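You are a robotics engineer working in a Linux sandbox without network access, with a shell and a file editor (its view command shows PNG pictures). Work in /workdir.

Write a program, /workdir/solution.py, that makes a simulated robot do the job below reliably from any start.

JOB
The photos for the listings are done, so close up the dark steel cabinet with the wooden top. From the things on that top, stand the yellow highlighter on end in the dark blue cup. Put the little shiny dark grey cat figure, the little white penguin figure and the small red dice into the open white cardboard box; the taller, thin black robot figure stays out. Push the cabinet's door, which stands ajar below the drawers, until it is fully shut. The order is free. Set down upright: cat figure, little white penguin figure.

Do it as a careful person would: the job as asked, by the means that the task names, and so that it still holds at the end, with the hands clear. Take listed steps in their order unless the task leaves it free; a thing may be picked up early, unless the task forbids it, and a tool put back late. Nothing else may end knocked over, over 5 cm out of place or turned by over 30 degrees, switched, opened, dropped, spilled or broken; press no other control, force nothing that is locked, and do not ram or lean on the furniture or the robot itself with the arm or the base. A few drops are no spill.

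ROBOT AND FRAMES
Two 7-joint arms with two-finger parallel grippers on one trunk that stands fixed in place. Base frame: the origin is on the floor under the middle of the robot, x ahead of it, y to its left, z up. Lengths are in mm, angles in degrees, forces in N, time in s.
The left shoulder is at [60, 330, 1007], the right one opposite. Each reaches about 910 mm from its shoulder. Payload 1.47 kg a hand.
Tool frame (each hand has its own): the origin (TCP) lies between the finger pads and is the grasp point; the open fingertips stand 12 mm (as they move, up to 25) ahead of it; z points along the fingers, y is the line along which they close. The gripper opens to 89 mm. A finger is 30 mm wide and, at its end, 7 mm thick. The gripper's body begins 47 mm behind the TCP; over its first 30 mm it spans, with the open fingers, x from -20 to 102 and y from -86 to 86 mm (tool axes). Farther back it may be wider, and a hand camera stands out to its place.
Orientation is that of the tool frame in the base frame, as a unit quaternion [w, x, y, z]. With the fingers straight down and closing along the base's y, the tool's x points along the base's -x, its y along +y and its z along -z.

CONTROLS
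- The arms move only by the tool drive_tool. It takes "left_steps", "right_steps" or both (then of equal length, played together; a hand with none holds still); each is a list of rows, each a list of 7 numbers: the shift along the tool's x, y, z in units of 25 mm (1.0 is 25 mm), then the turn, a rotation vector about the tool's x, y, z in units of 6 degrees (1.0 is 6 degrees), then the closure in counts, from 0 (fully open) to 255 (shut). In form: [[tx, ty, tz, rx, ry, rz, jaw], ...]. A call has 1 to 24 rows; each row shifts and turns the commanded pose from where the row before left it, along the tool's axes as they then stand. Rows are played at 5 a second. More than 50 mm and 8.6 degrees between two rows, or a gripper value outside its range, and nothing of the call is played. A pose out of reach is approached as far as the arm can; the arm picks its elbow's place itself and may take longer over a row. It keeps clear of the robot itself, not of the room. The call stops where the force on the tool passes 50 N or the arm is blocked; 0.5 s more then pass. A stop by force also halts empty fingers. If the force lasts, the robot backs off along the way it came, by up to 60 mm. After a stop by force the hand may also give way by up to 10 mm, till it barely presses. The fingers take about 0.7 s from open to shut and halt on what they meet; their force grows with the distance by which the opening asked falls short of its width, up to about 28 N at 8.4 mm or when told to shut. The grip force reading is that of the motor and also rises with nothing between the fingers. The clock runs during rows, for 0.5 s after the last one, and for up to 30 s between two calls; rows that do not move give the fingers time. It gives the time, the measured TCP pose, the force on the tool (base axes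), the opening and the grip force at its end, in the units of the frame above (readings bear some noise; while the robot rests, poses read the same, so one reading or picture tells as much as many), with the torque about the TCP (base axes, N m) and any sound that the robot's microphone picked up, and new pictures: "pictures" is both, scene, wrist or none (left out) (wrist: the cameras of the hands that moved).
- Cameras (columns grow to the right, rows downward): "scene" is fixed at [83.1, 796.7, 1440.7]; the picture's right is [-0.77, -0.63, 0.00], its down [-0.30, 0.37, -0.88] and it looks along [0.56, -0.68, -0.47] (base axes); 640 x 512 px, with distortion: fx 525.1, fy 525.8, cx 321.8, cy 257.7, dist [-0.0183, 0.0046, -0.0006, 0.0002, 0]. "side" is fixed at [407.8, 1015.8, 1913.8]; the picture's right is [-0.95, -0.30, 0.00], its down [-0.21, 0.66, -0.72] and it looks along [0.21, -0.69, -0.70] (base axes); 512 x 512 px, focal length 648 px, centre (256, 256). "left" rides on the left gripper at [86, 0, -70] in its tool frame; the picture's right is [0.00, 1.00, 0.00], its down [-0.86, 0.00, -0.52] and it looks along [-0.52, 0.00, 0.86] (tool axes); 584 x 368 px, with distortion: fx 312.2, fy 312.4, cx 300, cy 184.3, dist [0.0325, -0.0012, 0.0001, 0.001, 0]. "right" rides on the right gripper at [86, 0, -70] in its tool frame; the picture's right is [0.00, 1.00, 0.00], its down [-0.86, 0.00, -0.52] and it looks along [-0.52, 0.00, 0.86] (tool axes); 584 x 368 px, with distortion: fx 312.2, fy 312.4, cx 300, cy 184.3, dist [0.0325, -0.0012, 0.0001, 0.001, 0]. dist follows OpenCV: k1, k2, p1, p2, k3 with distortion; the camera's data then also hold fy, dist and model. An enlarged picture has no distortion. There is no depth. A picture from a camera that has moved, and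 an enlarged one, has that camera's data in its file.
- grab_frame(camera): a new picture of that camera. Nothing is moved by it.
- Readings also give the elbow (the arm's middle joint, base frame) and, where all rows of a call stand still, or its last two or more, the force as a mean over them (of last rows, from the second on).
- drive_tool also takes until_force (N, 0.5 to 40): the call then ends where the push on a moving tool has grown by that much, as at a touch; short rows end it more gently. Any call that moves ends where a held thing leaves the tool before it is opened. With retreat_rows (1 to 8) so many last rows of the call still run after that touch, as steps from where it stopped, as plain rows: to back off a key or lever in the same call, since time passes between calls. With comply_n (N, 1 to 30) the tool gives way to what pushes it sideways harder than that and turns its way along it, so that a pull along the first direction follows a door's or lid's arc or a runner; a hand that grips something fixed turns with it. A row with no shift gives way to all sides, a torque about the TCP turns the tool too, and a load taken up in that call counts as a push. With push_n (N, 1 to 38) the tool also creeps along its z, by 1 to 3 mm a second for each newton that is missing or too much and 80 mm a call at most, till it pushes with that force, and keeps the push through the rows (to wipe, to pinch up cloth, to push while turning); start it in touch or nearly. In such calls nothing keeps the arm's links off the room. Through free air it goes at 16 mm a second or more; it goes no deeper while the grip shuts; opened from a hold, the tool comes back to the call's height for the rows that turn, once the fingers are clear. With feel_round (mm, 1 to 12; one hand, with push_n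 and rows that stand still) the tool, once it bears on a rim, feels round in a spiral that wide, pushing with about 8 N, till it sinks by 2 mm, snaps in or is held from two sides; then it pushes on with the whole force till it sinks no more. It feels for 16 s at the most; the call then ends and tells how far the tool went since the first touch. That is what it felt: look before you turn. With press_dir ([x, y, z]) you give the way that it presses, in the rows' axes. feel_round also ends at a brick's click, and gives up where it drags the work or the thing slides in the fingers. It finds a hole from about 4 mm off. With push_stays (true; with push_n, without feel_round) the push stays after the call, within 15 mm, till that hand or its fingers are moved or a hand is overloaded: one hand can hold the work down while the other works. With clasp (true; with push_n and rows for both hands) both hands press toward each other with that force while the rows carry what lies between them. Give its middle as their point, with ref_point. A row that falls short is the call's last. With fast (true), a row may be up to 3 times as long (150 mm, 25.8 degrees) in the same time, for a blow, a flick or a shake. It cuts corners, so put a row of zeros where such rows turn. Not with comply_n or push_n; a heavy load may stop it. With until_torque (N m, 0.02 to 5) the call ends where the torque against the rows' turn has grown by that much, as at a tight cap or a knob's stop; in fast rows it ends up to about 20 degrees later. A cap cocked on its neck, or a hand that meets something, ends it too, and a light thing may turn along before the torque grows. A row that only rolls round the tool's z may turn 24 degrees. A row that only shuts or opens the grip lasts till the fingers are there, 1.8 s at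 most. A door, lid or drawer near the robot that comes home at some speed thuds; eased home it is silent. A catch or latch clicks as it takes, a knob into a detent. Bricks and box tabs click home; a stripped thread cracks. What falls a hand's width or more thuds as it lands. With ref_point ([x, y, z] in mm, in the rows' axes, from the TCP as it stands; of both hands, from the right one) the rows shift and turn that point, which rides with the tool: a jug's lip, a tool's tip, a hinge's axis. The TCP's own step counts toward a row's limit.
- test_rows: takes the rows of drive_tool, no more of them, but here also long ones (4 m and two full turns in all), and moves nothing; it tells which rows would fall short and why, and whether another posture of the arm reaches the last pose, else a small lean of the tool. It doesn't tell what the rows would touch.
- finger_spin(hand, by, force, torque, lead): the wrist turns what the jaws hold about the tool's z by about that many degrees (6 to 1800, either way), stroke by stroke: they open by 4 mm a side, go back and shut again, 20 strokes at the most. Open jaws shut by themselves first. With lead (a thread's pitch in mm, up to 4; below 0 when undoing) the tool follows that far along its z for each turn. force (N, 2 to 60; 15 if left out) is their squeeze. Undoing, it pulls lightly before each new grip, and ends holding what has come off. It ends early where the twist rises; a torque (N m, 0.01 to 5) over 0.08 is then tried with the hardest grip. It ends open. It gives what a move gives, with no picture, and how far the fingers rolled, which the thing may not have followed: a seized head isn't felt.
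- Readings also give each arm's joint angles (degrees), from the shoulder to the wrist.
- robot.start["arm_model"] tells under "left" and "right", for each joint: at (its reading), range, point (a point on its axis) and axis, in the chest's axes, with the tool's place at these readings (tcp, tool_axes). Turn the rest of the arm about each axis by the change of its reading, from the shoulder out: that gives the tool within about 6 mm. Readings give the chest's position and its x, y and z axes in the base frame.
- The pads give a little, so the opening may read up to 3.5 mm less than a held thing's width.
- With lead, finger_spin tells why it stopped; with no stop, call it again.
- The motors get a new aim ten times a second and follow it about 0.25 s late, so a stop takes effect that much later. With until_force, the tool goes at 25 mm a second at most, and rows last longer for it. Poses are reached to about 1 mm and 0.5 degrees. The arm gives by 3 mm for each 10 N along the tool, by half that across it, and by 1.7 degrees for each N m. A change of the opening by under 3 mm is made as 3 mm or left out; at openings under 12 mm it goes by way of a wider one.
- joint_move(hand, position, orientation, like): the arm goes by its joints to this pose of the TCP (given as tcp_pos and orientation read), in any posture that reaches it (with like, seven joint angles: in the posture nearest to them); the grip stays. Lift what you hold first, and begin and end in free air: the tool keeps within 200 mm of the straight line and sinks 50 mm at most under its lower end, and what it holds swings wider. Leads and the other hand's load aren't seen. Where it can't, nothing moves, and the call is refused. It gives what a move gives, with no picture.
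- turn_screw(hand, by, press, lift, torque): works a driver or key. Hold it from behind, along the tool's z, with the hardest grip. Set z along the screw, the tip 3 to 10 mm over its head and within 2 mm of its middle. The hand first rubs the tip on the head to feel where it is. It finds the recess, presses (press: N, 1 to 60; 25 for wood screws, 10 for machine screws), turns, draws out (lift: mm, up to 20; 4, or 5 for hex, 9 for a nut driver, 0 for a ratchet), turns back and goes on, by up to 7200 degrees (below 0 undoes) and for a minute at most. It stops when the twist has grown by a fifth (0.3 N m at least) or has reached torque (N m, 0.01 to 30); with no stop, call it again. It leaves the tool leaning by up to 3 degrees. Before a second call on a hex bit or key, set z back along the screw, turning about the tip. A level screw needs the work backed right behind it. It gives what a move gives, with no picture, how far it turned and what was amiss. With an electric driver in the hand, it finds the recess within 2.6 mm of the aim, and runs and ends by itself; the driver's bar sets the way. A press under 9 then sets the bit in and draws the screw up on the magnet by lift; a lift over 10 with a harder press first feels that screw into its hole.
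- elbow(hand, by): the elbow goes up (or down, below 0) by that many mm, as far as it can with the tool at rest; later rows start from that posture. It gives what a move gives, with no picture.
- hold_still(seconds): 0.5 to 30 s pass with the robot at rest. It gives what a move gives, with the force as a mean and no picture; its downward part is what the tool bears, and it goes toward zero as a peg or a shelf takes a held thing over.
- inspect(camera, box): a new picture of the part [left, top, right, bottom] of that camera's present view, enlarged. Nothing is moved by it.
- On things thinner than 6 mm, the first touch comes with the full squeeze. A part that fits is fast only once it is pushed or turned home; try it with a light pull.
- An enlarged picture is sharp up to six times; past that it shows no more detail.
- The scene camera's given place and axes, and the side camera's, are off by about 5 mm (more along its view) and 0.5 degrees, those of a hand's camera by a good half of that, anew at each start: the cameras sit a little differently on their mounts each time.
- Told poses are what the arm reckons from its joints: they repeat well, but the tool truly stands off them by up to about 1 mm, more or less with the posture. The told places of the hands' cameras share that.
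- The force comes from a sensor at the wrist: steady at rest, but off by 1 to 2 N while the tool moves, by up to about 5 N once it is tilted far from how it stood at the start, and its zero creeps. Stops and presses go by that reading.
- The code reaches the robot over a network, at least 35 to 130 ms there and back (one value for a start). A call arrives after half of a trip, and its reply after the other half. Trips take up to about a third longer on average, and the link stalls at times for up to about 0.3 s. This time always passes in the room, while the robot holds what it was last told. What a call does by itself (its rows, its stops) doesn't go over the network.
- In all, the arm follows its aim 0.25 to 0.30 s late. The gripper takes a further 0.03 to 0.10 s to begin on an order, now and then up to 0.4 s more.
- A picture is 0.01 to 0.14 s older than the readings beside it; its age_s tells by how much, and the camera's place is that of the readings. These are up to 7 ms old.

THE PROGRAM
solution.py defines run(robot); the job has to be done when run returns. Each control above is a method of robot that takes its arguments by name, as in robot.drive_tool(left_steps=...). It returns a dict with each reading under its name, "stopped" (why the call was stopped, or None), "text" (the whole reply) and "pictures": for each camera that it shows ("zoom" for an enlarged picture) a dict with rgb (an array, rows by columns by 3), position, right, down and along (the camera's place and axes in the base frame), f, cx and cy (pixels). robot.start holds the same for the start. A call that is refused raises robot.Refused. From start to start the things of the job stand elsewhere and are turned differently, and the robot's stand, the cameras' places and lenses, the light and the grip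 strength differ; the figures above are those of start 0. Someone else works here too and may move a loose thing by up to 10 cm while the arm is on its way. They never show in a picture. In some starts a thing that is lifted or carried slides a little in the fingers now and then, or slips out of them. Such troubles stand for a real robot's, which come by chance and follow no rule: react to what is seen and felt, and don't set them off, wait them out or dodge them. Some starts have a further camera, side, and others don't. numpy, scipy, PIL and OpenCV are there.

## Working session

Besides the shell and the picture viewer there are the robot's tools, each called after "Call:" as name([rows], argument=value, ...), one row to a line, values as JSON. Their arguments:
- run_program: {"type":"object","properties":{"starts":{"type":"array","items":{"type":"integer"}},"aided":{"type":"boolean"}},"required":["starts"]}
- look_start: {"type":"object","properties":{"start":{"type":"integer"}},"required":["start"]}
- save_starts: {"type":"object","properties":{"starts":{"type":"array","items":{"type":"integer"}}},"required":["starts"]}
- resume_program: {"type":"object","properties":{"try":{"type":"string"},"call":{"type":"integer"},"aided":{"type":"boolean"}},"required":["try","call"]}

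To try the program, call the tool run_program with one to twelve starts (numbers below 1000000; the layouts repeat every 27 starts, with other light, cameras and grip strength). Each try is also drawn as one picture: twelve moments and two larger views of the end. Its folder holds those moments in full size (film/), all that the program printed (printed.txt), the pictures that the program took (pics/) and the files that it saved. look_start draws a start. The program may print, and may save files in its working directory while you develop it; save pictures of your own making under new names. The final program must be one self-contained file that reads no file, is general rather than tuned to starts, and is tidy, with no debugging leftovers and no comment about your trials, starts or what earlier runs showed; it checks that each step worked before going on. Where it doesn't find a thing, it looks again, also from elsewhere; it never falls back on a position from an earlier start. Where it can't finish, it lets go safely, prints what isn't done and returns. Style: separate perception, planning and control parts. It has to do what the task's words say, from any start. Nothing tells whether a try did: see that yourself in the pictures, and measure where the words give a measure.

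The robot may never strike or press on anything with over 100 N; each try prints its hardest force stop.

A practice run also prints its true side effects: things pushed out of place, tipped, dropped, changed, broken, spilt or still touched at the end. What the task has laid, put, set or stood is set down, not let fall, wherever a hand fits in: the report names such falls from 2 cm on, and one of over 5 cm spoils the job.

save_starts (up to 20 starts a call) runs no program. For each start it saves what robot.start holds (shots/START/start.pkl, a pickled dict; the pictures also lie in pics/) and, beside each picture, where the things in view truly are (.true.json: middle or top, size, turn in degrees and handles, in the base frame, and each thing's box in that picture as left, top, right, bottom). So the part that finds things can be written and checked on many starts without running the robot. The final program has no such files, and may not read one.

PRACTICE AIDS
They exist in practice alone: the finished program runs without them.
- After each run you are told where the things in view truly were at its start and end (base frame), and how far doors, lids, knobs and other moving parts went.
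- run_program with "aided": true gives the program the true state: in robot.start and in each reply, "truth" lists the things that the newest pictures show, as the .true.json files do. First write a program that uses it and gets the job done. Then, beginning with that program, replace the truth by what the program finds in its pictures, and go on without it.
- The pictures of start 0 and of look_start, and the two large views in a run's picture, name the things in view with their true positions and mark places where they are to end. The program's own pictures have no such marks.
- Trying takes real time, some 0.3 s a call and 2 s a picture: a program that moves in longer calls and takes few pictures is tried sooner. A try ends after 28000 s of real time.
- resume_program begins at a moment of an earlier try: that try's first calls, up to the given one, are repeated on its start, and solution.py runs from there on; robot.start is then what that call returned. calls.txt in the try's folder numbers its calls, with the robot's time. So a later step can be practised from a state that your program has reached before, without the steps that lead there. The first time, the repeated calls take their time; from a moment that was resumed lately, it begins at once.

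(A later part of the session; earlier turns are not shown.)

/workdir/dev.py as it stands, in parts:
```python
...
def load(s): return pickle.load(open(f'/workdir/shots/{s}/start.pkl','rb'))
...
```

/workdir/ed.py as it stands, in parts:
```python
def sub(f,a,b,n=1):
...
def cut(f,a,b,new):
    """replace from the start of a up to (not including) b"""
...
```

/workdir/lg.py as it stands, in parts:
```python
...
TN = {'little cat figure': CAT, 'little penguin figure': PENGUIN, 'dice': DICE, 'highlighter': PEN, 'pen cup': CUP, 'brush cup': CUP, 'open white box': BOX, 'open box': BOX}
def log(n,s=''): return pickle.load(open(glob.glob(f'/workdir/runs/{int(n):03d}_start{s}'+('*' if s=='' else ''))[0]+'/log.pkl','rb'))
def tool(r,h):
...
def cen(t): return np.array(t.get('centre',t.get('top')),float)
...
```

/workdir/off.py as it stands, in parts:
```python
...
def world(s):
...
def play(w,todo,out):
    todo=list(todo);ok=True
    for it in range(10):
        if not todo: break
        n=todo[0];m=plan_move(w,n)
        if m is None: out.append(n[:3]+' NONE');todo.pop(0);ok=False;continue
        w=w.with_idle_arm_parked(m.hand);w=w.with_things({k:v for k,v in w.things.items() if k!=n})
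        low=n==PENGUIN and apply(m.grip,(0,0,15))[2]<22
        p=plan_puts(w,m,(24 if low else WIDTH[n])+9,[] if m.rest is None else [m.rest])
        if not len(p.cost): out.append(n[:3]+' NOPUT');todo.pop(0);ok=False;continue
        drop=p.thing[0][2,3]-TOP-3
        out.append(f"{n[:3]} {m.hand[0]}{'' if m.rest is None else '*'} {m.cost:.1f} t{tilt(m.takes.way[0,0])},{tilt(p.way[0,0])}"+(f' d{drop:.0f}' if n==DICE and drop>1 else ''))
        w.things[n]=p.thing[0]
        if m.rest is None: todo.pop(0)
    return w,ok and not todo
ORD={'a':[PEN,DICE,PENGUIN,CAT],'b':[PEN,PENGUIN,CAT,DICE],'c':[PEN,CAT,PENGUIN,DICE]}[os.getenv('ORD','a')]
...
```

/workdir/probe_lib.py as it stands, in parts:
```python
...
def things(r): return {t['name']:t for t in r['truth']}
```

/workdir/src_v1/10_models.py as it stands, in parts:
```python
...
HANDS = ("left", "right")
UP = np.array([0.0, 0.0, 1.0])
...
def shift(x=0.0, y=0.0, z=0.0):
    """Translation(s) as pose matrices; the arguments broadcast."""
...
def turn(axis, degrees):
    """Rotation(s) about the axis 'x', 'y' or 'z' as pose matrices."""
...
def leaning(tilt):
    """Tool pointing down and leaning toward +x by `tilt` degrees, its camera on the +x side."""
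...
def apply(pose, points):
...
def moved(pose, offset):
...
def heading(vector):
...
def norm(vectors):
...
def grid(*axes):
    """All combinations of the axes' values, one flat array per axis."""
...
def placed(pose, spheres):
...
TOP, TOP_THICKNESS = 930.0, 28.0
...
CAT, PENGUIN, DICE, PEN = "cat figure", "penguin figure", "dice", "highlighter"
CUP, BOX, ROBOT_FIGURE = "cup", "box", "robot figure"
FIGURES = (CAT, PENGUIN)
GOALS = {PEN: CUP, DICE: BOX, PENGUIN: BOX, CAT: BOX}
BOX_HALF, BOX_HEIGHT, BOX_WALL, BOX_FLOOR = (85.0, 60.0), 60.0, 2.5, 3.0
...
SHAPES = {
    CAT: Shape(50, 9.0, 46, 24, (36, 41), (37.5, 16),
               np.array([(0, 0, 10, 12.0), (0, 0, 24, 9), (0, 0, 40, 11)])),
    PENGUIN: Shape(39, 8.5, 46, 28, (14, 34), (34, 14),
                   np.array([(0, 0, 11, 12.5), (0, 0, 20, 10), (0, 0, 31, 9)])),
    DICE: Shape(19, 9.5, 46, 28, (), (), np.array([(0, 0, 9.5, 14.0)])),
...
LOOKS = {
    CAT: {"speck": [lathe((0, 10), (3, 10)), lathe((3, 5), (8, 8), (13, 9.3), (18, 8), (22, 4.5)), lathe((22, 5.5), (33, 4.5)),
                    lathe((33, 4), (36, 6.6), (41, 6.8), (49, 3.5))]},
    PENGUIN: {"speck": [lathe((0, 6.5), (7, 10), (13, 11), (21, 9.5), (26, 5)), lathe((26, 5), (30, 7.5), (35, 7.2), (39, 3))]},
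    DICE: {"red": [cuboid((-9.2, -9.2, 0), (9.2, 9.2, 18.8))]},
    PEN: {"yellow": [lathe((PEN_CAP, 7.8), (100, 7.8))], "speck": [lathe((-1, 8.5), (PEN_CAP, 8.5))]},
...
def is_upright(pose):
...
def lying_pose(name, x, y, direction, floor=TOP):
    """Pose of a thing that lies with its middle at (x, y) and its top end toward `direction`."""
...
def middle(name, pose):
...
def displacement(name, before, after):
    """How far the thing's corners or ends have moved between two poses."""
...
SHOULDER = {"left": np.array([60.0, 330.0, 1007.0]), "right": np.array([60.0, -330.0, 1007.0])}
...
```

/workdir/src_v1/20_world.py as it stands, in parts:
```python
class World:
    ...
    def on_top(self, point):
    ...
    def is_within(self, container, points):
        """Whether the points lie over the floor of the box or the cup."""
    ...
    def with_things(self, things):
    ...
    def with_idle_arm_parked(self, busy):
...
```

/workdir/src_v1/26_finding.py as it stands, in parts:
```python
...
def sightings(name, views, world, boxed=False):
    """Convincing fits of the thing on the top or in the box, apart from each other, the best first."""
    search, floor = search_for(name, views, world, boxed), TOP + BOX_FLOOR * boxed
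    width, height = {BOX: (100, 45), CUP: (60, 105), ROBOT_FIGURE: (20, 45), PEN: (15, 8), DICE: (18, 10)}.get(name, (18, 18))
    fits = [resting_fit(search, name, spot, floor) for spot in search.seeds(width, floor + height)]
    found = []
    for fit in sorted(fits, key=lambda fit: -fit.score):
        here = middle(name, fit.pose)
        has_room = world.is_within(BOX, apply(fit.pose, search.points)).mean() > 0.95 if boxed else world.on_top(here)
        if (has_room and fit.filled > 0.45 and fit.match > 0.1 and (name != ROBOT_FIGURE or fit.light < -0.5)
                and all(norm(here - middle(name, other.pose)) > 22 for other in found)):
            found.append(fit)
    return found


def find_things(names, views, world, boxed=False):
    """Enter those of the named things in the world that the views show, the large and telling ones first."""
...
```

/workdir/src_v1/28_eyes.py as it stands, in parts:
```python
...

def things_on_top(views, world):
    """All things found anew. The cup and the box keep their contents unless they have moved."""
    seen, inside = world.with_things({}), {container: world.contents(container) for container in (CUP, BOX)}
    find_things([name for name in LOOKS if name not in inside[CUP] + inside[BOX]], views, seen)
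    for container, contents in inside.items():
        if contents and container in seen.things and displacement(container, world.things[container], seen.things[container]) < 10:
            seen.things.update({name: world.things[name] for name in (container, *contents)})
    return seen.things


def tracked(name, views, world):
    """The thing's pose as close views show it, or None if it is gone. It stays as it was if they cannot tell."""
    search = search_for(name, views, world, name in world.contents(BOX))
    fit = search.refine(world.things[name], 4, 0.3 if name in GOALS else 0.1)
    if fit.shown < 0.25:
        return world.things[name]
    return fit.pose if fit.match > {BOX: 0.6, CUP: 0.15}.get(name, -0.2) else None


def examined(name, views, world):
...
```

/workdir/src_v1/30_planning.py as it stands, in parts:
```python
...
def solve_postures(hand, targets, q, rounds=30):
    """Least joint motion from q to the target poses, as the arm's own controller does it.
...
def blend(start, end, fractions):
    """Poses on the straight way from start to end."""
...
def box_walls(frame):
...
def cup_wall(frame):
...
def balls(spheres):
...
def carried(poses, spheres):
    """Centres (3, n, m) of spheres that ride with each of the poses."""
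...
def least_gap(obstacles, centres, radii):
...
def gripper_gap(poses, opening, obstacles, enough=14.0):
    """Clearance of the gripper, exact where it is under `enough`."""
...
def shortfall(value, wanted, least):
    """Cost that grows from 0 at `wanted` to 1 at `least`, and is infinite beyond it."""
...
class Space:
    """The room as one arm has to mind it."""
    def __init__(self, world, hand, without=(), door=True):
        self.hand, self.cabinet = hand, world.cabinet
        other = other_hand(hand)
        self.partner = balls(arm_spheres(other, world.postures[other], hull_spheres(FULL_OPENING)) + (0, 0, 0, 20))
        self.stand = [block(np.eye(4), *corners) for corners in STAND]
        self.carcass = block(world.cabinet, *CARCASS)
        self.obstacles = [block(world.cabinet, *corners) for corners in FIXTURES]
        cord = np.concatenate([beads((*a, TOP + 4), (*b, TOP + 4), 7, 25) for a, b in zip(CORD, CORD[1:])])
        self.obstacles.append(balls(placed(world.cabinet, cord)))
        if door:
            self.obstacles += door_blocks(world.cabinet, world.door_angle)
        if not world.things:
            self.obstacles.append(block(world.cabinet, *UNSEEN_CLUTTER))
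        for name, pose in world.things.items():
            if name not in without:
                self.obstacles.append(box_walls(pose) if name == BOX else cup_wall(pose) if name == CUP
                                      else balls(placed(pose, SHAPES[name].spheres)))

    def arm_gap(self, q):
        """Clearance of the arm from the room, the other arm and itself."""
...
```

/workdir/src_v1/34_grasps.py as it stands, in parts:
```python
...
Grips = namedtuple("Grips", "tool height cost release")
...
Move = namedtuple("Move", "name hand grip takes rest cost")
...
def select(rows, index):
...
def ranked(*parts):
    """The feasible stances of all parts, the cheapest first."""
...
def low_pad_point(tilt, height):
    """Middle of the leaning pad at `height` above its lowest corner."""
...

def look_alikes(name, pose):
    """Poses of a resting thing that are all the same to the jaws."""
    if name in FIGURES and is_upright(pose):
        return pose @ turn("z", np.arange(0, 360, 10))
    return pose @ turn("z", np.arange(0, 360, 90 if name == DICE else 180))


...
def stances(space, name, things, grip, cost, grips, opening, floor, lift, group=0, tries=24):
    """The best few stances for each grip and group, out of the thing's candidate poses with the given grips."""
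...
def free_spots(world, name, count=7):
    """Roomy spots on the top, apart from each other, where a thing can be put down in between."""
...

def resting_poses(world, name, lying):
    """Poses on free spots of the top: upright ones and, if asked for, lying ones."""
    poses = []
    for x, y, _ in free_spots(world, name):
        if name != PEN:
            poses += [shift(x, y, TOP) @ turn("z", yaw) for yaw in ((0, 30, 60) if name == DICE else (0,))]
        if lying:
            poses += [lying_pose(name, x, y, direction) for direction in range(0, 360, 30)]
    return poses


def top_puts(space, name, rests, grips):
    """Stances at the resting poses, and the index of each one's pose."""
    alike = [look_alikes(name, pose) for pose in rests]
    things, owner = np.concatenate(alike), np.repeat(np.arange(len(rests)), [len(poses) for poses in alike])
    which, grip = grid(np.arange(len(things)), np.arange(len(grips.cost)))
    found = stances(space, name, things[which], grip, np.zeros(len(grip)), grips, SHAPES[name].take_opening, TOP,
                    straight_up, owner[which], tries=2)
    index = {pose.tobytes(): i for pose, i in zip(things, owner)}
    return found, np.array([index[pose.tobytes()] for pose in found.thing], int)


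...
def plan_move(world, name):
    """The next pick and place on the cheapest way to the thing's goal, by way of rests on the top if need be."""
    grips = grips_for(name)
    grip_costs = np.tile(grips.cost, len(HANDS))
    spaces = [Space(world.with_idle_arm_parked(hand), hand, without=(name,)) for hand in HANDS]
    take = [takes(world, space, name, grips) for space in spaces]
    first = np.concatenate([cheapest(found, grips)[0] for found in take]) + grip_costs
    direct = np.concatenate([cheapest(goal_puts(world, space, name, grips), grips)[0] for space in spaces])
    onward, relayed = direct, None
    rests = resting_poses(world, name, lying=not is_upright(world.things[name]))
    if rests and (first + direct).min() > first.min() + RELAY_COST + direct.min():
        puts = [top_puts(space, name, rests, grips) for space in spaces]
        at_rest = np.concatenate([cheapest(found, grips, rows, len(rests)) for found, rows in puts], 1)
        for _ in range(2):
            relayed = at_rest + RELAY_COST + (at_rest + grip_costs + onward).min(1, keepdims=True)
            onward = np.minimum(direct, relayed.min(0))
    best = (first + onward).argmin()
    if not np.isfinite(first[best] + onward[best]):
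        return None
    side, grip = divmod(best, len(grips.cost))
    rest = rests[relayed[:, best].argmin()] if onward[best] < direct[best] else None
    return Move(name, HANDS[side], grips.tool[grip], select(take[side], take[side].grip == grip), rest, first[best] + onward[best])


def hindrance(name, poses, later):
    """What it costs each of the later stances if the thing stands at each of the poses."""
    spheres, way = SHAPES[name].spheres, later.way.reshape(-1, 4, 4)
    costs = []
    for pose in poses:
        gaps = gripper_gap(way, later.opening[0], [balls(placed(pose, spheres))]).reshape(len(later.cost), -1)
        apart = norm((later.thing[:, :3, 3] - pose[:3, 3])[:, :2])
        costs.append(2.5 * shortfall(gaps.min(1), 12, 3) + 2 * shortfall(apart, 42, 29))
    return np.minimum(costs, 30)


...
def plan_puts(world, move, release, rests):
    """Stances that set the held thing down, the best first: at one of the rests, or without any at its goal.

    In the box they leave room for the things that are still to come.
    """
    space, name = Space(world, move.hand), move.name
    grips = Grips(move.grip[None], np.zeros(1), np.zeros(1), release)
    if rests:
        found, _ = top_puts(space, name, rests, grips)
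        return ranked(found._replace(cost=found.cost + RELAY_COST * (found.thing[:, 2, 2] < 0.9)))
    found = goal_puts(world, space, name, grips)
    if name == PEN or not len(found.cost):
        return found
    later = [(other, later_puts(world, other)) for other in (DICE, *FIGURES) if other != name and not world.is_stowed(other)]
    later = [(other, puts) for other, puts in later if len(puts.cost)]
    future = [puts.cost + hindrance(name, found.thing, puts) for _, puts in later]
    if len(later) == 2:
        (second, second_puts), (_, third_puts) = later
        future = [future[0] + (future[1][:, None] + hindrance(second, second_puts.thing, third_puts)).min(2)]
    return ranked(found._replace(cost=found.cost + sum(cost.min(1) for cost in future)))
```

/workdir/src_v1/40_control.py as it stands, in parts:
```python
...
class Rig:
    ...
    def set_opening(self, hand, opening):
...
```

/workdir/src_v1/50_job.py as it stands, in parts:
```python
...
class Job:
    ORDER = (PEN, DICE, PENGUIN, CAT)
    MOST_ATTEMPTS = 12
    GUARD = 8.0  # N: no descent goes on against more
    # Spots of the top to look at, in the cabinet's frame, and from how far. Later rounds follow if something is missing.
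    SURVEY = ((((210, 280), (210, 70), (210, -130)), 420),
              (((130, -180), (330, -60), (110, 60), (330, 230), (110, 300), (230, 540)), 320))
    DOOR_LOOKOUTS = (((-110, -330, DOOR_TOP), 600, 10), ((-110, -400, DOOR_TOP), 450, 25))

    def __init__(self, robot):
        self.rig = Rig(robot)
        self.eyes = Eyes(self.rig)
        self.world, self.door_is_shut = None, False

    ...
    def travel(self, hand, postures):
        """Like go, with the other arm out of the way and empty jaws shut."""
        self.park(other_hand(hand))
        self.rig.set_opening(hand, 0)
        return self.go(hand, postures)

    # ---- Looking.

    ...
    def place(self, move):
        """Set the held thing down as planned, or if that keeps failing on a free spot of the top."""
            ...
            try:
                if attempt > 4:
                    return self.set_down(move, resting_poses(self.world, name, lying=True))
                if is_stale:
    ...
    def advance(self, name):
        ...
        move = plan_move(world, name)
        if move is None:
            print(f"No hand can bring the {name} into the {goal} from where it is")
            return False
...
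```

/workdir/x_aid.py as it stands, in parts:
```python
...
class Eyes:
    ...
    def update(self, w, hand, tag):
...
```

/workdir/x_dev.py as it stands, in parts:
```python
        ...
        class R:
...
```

View /workdir/v/a.png

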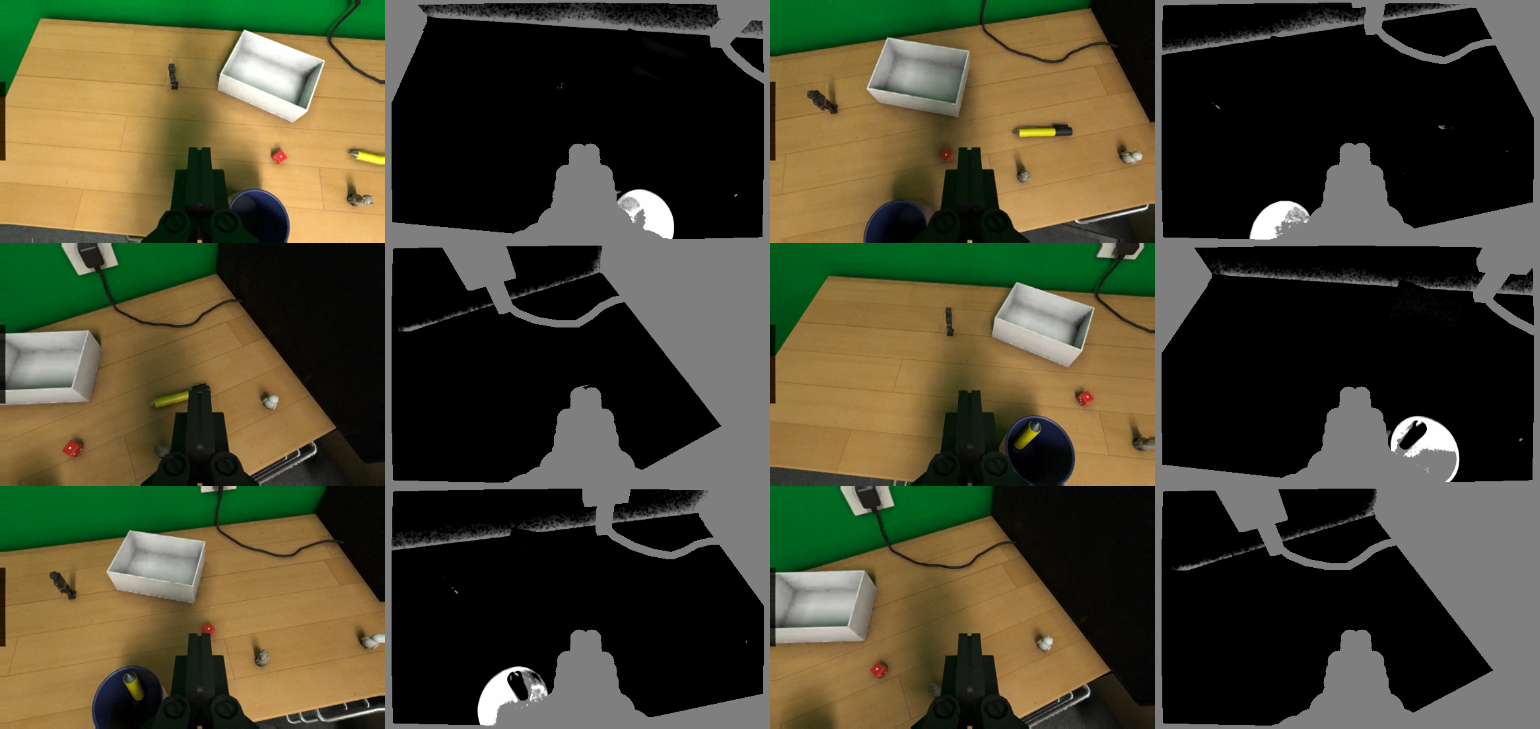

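```bash
cd /workdir && cat > e1.py <<'E'
from ed import *
sub('src/30_planning.py','        if not world.things:\n','        if CUP not in world.things or BOX not in world.things:\n')
sub('src/50_job.py','(((210, 280), (210, 70), (210, -130)), 420)','(((150, 280), (150, 70), (150, -130)), 420)')
sub('src/26_finding.py','fit.filled > 0.45 and','fit.filled > (0.25 if name == CUP else 0.45) and')
cut('src/28_eyes.py','def things_on_top','def tracked','''def things_on_top(views, world):
    """All things found anew, and those that the views say nothing against.

    The cup and the box keep their contents unless they have moved.
    """
    seen, inside = world.with_things({}), {container: world.contents(container) for container in (CUP, BOX)}
    loose = [name for name in LOOKS if name not in inside[CUP] + inside[BOX]]
    find_things(loose, views, seen)
    for name in set(loose) & set(world.things) - set(seen.things):
        pose = tracked(name, views, seen.with_things({**seen.things, name: world.things[name]}))
        if pose is not None:
            seen.things[name] = pose
    for container, contents in inside.items():
        if contents and container in seen.things and displacement(container, world.things[container], seen.things[container]) < 10:
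            seen.things.update({name: world.things[name] for name in (container, *contents)})
    return seen.things


''')
E
python3 e1.py; python3 build.py dev; cat > t32.py <<'E'
from lg import *
import sys
for d in sorted(glob.glob('runs/'+sys.argv[1]+'_*')):
    try: L=pickle.load(open(d+'/log.pkl','rb'))
    except Exception: continue
    last={};lastheld={}
    for i,e in enumerate(L['log']):
        r=e['reply']
        for t in r.get('truth') or ():
            n=TN.get(t['name'],t['name'])
            if n not in (*GOALS,CUP,BOX,'little robot figure') or t['name'] in ('pen cup','open white box'): continue
            c=cen(t);held=any(3<r[h+'_gripper_width']<30 and norm(c-r[h+'_tcp_pos'])<75 for h in HANDS)
            if n in last and not held and not lastheld[n] and norm(c-last[n][1])>4: print(d[5:],n,last[n][0],i+1,e['tag'],c-last[n][1],'hand dist',int(min(norm(last[n][1]-r[h+'_tcp_pos']) for h in HANDS)),f"t{r['clock']:.0f}")
            last[n]=(i+1,c);lastheld[n]=held
E
python3 t32.py '0[01][5689]'
```

```text
Traceback (most recent call last):
  File "/workdir/t32.py", line 7, in <module>
    for i,e in enumerate(L['log']):
                         ~^^^^^^^
TypeError: list indices must be integers or slices, not str
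```

```bash
cd /workdir && for r in 008 009 015 016; do python3 t32.py $r 2>&1 | tail -12; done
```

```text
008_start16 cat figure 113 114 lifted cat figure [-7. -4. -1.] hand dist 107 t136
008_start16 cat figure 130 131 take cat figure [-11.  -2.   0.] hand dist 27 t154
008_start16 cat figure 153 154 take cat figure [-4. -1.  0.] hand dist 27 t180
008_start16 cat figure 154 155 take cat figure [-23. -23.   0.] hand dist 31 t182
008_start16 cat figure 198 199 take cat figure [-4. 13. -1.] hand dist 26 t231
008_start16 cat figure 219 220 take cat figure [-2.  6.  0.] hand dist 27 t255
008_start16 cat figure 220 221 take cat figure [-9.  0.  0.] hand dist 33 t256
008_start16 cat figure 240 241 take cat figure [1. 5. 0.] hand dist 27 t278
008_start16 cat figure 241 242 take cat figure [15. 25.  1.] hand dist 31 t280
008_start2 cat figure 112 113 lifted cat figure [ 9. 12. -5.] hand dist 116 t141
008_start2 cat figure 113 114 lifted cat figure [15. 16. -4.] hand dist 128 t142
008_start6 highlighter 69 70 take highlighter [-14. -74.   0.] hand dist 66 t97
009_start11 highlighter 288 289 survey [ -19. -104. -566.] hand dist 540 t361
015_start19 penguin figure 147 148 pick [8. 4. 0.] hand dist 32 t186
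016_start44 dice 57 58 pick [  6. -52.   0.] hand dist 68 t80
```

```bash
cd /workdir && cat > mc.py <<'E'
from off import *
mode,seed,count=sys.argv[1],int(sys.argv[2]),int(sys.argv[3]);R=np.random.default_rng(seed);res={}
for k in range(count):
    s=int(R.integers(27));w=world(s);n=[PEN,DICE,PENGUIN,CAT][R.integers(4)] if mode!='box' else FIGURES[R.integers(2)]
    if mode!='box' and len(sys.argv)>4: n=[x for x in GOALS if x.startswith(sys.argv[4])][0]
    w,_=play(w,ORD[1:ORD.index(n)] if n!=PEN else [],[])
    if n!=PEN: del w.things[PEN]
    for t in range(200):
        c=middle(n,w.things[n])[:2]+R.normal(size=2)*45
        if mode=='way': c=c+R.uniform(0.2,1)*(w.things[GOALS[n]][:2,3]-c)
        if mode=='box': c=apply(w.things[BOX],(*R.uniform(-1,1,2)*(75,50),0))[:2]
        p=shift(*c,TOP)@turn('z',R.uniform(0,90)) if n==DICE else lying_pose(n,*c,R.uniform(0,360),TOP+3*(mode=='box'))
        sp=Space(w,'left',without=(n,));S=SHAPES[n].spheres
        if w.on_top((*c,0)) and least_gap(sp.obstacles,carried(p[None],S),S[:,3])[0]>0 and w.is_within(BOX,(*c,0))==(mode=='box') and not w.is_within(CUP,(*c,0)): break
    w.things[n]=p;out=[];t=time.time();_,ok=play(w,[n],out)
    res.setdefault(n,[]).append(ok)
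    if not ok:
        I=np.linalg.inv(w.cabinet);d=lambda o:least_gap([o],carried(p[None],S),S[:,3])[0]
        print(s,n[:3],apply(I,(*c,0))[:2].round(),f"dir{heading((I@p)[:3,2]):.0f} reach",[int(norm(np.r_[c,TOP]-SHOULDER[h])) for h in HANDS],f"box{d(box_walls(w.things[BOX])):.0f} cup{d(cup_wall(w.things[CUP])):.0f} any{least_gap(sp.obstacles,carried(p[None],S),S[:,3])[0]:.0f}",' | '.join(out),flush=True)
print({n[:3]:f'{sum(v)}/{len(v)}' for n,v in res.items()})
E
export OMP_NUM_THREADS=1 OPENBLAS_NUM_THREADS=1; (timeout 560 python3 mc.py near 1 70 > v/o1.txt & (timeout 280 python3 mc.py box 2 20 > v/o2.txt; timeout 270 python3 mc.py way 3 30 > v/o3.txt); wait); cat v/o1.txt; echo; cat v/o2.txt; echo; cat v/o3.txt
```

```text
14 cat [ 287. -185.] dir69 reach [927, 880] box200 cup390 any8 cat NONE
14 cat [ 224. -159.] dir-52 reach [860, 829] box204 cup339 any65 cat NONE
24 hig [294. -75.] dir-130 reach [846, 880] box54 cup38 any38 hig NONE
1 pen [ 203. -229.] dir76 reach [859, 726] box292 cup298 any53 pen NONE
4 pen [  -2. -263.] dir-176 reach [727, 582] box220 cup448 any28 pen NONE
12 cat [ 315. -269.] dir59 reach [1024, 767] box264 cup242 any4 cat NONE
{'pen': '14/16', 'dic': '13/13', 'hig': '16/17', 'cat': '21/24'}

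22 cat [391. 137.] dir-132 reach [894, 1097] box30 cup256 any12 cat NONE
25 pen [ 198. -110.] dir139 reach [586, 1137] box18 cup194 any18 pen NONE
18 pen [323. 181.] dir-115 reach [884, 1023] box3 cup211 any3 pen NONE
13 pen [381. 154.] dir179 reach [907, 993] box12 cup213 any9 pen NONE
2 pen [359. 194.] dir94 reach [621, 1239] box5 cup231 any5 pen NONE
18 pen [256. 146.] dir62 reach [825, 948] box10 cup175 any10 pen NONE
13 cat [409.  79.] dir162 reach [953, 986] box2 cup270 any2 cat NONE
14 cat [314. 110.] dir103 reach [872, 1032] box25 cup184 any13 cat NONE
18 pen [291. 178.] dir-83 reach [853, 995] box18 cup179 any4 pen NONE
18 cat [281. 196.] dir-148 reach [841, 996] box1 cup161 any1 cat NONE
14 pen [351. 140.] dir141 reach [906, 1078] box10 cup207 any10 pen NONE
6 pen [225. 264.] dir-33 reach [754, 863] box15 cup168 any10 pen NONE
25 cat [ 156. -121.] dir-30 reach [545, 1094] box2 cup209 any2 cat NONE
19 pen [323. 214.] dir169 reach [827, 1029] box3 cup198 any3 pen NONE
13 cat [316. 155.] dir-139 reach [844, 937] box5 cup161 any5 cat NONE
24 cat [328.  90.] dir153 reach [838, 990] box19 cup178 any14 cat NONE
23 pen [203. 188.] dir19 reach [520, 1147] box8 cup115 any7 pen NONE
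22 cat [327. 133.] dir18 reach [830, 1044] box4 cup198 any4 cat NONE
5 pen [236. 159.] dir64 reach [557, 1185] box5 cup75 any5 pen NONE
{'cat': '0/8', 'pen': '1/12'}

4 pen [130. -92.] dir170 reach [747, 771] box21 cup240 any21 pen NONE
5 cat [294.  65.] dir-12 reach [590, 1187] box7 cup107 any7 cat NONE
22 cat [368.  14.] dir-120 reach [882, 1010] box2 cup314 any2 cat NONE
0 cat [276. -53.] dir75 reach [807, 898] box107 cup310 any62 cat NONE
{'hig': '8/8', 'dic': '8/8', 'pen': '5/6', 'cat': '5/8'}
```

```bash
cd /workdir && cat > e1.py <<'E'
from ed import *
sub('src/34_grasps.py','''def hindrance(''','''def plan_fetch(world, name):
    """A move that only brings a lying figure out to a free spot, pinched at its middle from whichever side has room."""
    pose, shape, moves = world.things[name], SHAPES[name], []
    yaw, tilt, along = grid(np.arange(0, 360, 10), (0, 12, 24, 36, 48, 58), (-6, 0, 6))
    pad_x, pad_z = np.transpose([low_pad_point(angle, shape.lying_height - 1.5) for angle in tilt])
    tools = shift(*middle(name, pose)) @ turn("z", yaw) @ shift(along) @ leaning(tilt) @ shift(-pad_x, 0, -pad_z)
    grips = Grips(np.linalg.inv(pose) @ tools, None, np.abs(along) / 4 + tilt / 60, None)
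    floor, rests = TOP + BOX_FLOOR * (name in world.contents(BOX)), lying_rests(world, name)
    for hand in HANDS if rests else ():
        space, found = Space(world.with_idle_arm_parked(hand), hand, without=(name,)), []
        for opening in range(30, 71, 8):
            cost = grips.cost + shortfall(gripper_gap(tools, opening, [balls(placed(pose, shape.spheres))]), 6, 1.5)
            found.append(stances(space, name, np.tile(pose, (len(cost), 1, 1)), np.arange(len(cost)), cost, grips, opening, floor, straight_up))
        found = ranked(*found)
        for best in range(min(4, len(found.cost))):
            grip = grips.tool[found.grip[best]]
            puts, rows = top_puts(space, name, rests, single_grip(grip, found.opening[best]))
            if len(rows):
                moves.append(Move(name, hand, grip, select(found, [best]), rests[rows[0]], found.cost[best] + puts.cost[0]))
    return min(moves, key=lambda move: move.cost, default=None)


def safe_lift(world, move, take, way):
    """The way up after the grip. A thing near the top's front edge is brought inward first, where there is room."""
    space, spheres = Space(world, move.hand, without=(move.name,)), SHAPES[move.name].spheres
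    from_edge = apply(np.linalg.inv(world.cabinet), middle(move.name, take.thing))[0]
    for inward in np.arange(110 - from_edge, 10, -20):
        stops = np.r_[moved(way[:1], 6 * UP), moved(way[1:], inward * world.cabinet[:3, 0])]
        poses = np.concatenate([blend(a, b, np.linspace(0, 1, 8)) for a, b in zip(stops, stops[1:])])
        q, reached = solve_postures(move.hand, poses, np.tile(take.low, (len(poses), 1)))
        room = least_gap(space.obstacles, carried(poses @ np.linalg.inv(move.grip), spheres), spheres[:, 3])
        if reached.all() and min(room.min(), gripper_gap(poses, 25, space.obstacles).min(), space.arm_gap(q).min()) > 10:
            return stops
    return way


def hindrance(''')
sub('src/34_grasps.py','''    grips = Grips(move.grip[None], np.zeros(1), np.zeros(1), release)
''','''    grips = single_grip(move.grip, release)
''')
sub('src/34_grasps.py','''def look_alikes(''','''def single_grip(tool, release):
    return Grips(tool[None], None, np.zeros(1), release)


def look_alikes(''')
cut('src/34_grasps.py','def resting_poses','def top_puts','''def lying_rests(world, name):
    return [lying_pose(name, x, y, direction) for x, y, _ in free_spots(world, name) for direction in range(0, 360, 30)]


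def upright_rests(world, name):
    turns = {PEN: (), DICE: (0, 30, 60)}.get(name, (0,))
    return [shift(x, y, TOP) @ turn("z", yaw) for x, y, _ in free_spots(world, name) for yaw in turns]


''')
sub('src/34_grasps.py','''    rests = resting_poses(world, name, lying=not is_upright(world.things[name]))
''','''    rests = upright_rests(world, name) + ([] if is_upright(world.things[name]) else lying_rests(world, name))
''')
sub('src/34_grasps.py','''    found = stances(space, name, things[which], grip, np.zeros(len(grip)), grips, SHAPES[name].take_opening, TOP,
                    straight_up, owner[which], tries=2)''','''    opening = max(SHAPES[name].take_opening, grips.release)
    found = stances(space, name, things[which], grip, np.zeros(len(grip)), grips, opening, TOP, straight_up, owner[which], tries=2)''')
sub('src/50_job.py','resting_poses(self.world, name, lying=True))','upright_rests(self.world, name) + lying_rests(self.world, name))')
sub('src/50_job.py','''        if move is None:
''','''        if move is None and name in FIGURES and not is_upright(world.things[name]):
            move = plan_fetch(world, name)
        if move is None:
''')
sub('src/50_job.py','''            rig.set_opening(hand, 0)
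            del self.world.things[name]
''','''            rig.set_opening(hand, 0)
            way = safe_lift(self.world, move, take, way)
            del self.world.things[name]
''')
sub('off.py','''        if m is None: out''','''        if m is None and n in FIGURES and not is_upright(w.things[n]): m=plan_fetch(w,n);out.append('F')
        if m is None: out''')
E
python3 e1.py; python3 build.py lib; export OMP_NUM_THREADS=1 OPENBLAS_NUM_THREADS=1; (timeout 560 python3 mc.py near 1 70 > v/o1.txt 2>&1 & (timeout 280 python3 mc.py box 2 20 > v/o2.txt 2>&1; timeout 270 python3 mc.py way 3 30 > v/o3.txt 2>&1); wait); cat v/o1.txt; echo; cat v/o2.txt; echo; cat v/o3.txt
```

```text
14 cat [ 224. -159.] dir-52 reach [860, 829] box204 cup339 any65 F | cat r* 1.0 t58,58 | F | cat l* 0.6 t36,36 | F | cat l* 0.4 t24,24 | F | cat l* 0.4 t24,24 | F | cat l* 0.4 t24,24 | F | cat l* 0.4 t24,24 | F | cat l* 0.4 t24,24 | F | cat l* 0.4 t24,24 | F | cat l* 0.4 t24,24 | F | cat l* 0.4 t24,24
24 hig [294. -75.] dir-130 reach [846, 880] box54 cup38 any38 hig NONE
12 cat [ 315. -269.] dir59 reach [1024, 767] box264 cup242 any4 F | cat NONE
{'pen': '16/16', 'dic': '13/13', 'hig': '16/17', 'cat': '22/24'}

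22 cat [391. 137.] dir-132 reach [894, 1097] box30 cup256 any12 F | cat NONE
18 pen [323. 181.] dir-115 reach [884, 1023] box3 cup211 any3 F | pen NONE
13 pen [381. 154.] dir179 reach [907, 993] box12 cup213 any9 F | pen NONE
18 pen [256. 146.] dir62 reach [825, 948] box10 cup175 any10 F | pen NONE
13 cat [409.  79.] dir162 reach [953, 986] box2 cup270 any2 F | cat NONE
14 cat [314. 110.] dir103 reach [872, 1032] box25 cup184 any13 F | cat NONE
18 pen [291. 178.] dir-83 reach [853, 995] box18 cup179 any4 F | pen NONE
14 pen [351. 140.] dir141 reach [906, 1078] box10 cup207 any10 F | pen NONE
6 pen [225. 264.] dir-33 reach [754, 863] box15 cup168 any10 F | pen NONE
19 pen [323. 214.] dir169 reach [827, 1029] box3 cup198 any3 F | pen NONE
13 cat [316. 155.] dir-139 reach [844, 937] box5 cup161 any5 F | cat NONE
24 cat [328.  90.] dir153 reach [838, 990] box19 cup178 any14 F | cat NONE
22 cat [327. 133.] dir18 reach [830, 1044] box4 cup198 any4 F | cat NONE
{'cat': '2/8', 'pen': '5/12'}

22 cat [368.  14.] dir-120 reach [882, 1010] box2 cup314 any2 F | cat NONE
{'hig': '8/8', 'dic': '8/8', 'pen': '6/6', 'cat': '7/8'}
```

```bash
cd /workdir && ls && wc -l src/* && cat build.py
```

```text
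build.py
dev.py
e1.py
ed.py
kin0.py
lg.py
mc.py
mont.py
off.py
pics
probe_lib.py
pt.py
runs
shots
sol.py
solution.py
src
src_v1
start0
t1.py
t10.py
t11.py
t12.py
t13.py
t14.py
t15.py
t16.py
t17.py
t18.py
t19.py
t2.py
t20.py
t21.py
t22.py
t23.py
t24.py
t25.py
t26.py
t27.py
t28.py
t29.py
t3.py
t30.py
t31.py
t32.py
t4.py
t5.py
t6.py
t7.py
t8.py
t9.py
tab.py
v
vw.py
x_aid.py
x_dev.py
x_probe.py
  272 src/10_models.py
   38 src/20_world.py
  120 src/24_views.py
  205 src/26_finding.py
  102 src/28_eyes.py
  259 src/30_planning.py
   97 src/32_paths.py
  331 src/34_grasps.py
   63 src/36_door.py
  117 src/40_control.py
  309 src/50_job.py
 1913 total
import sys,glob
mode=sys.argv[1] if len(sys.argv)>1 else ''
s=''.join(open(f).read() for f in sorted(glob.glob('/workdir/src/*.py')))
open('/workdir/sol.py','w').write(s)
if mode=='lib': sys.exit()
for m in sys.argv[1:]:
    if m.startswith('res:'):   # res:run:start:call  -> belief of the first view after that call (or the last before)
        import lg
        _,n,st,c=m.split(':');L=lg.log(n,st);e=([e for e in L['views'] if e['call']>int(c)] or L['views'][-1:])[0]
        s+=f"\nSTATE.update(cabinet={e['cabinet'].tolist()}, things={ {k:v.tolist() for k,v in e['things'].items()} })\n"
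    elif '=' in m: s+='\n'+m+'\n'
    else: s+=open(f'/workdir/x_{m}.py').read()
open('/workdir/solution.py','w').write(s)
```

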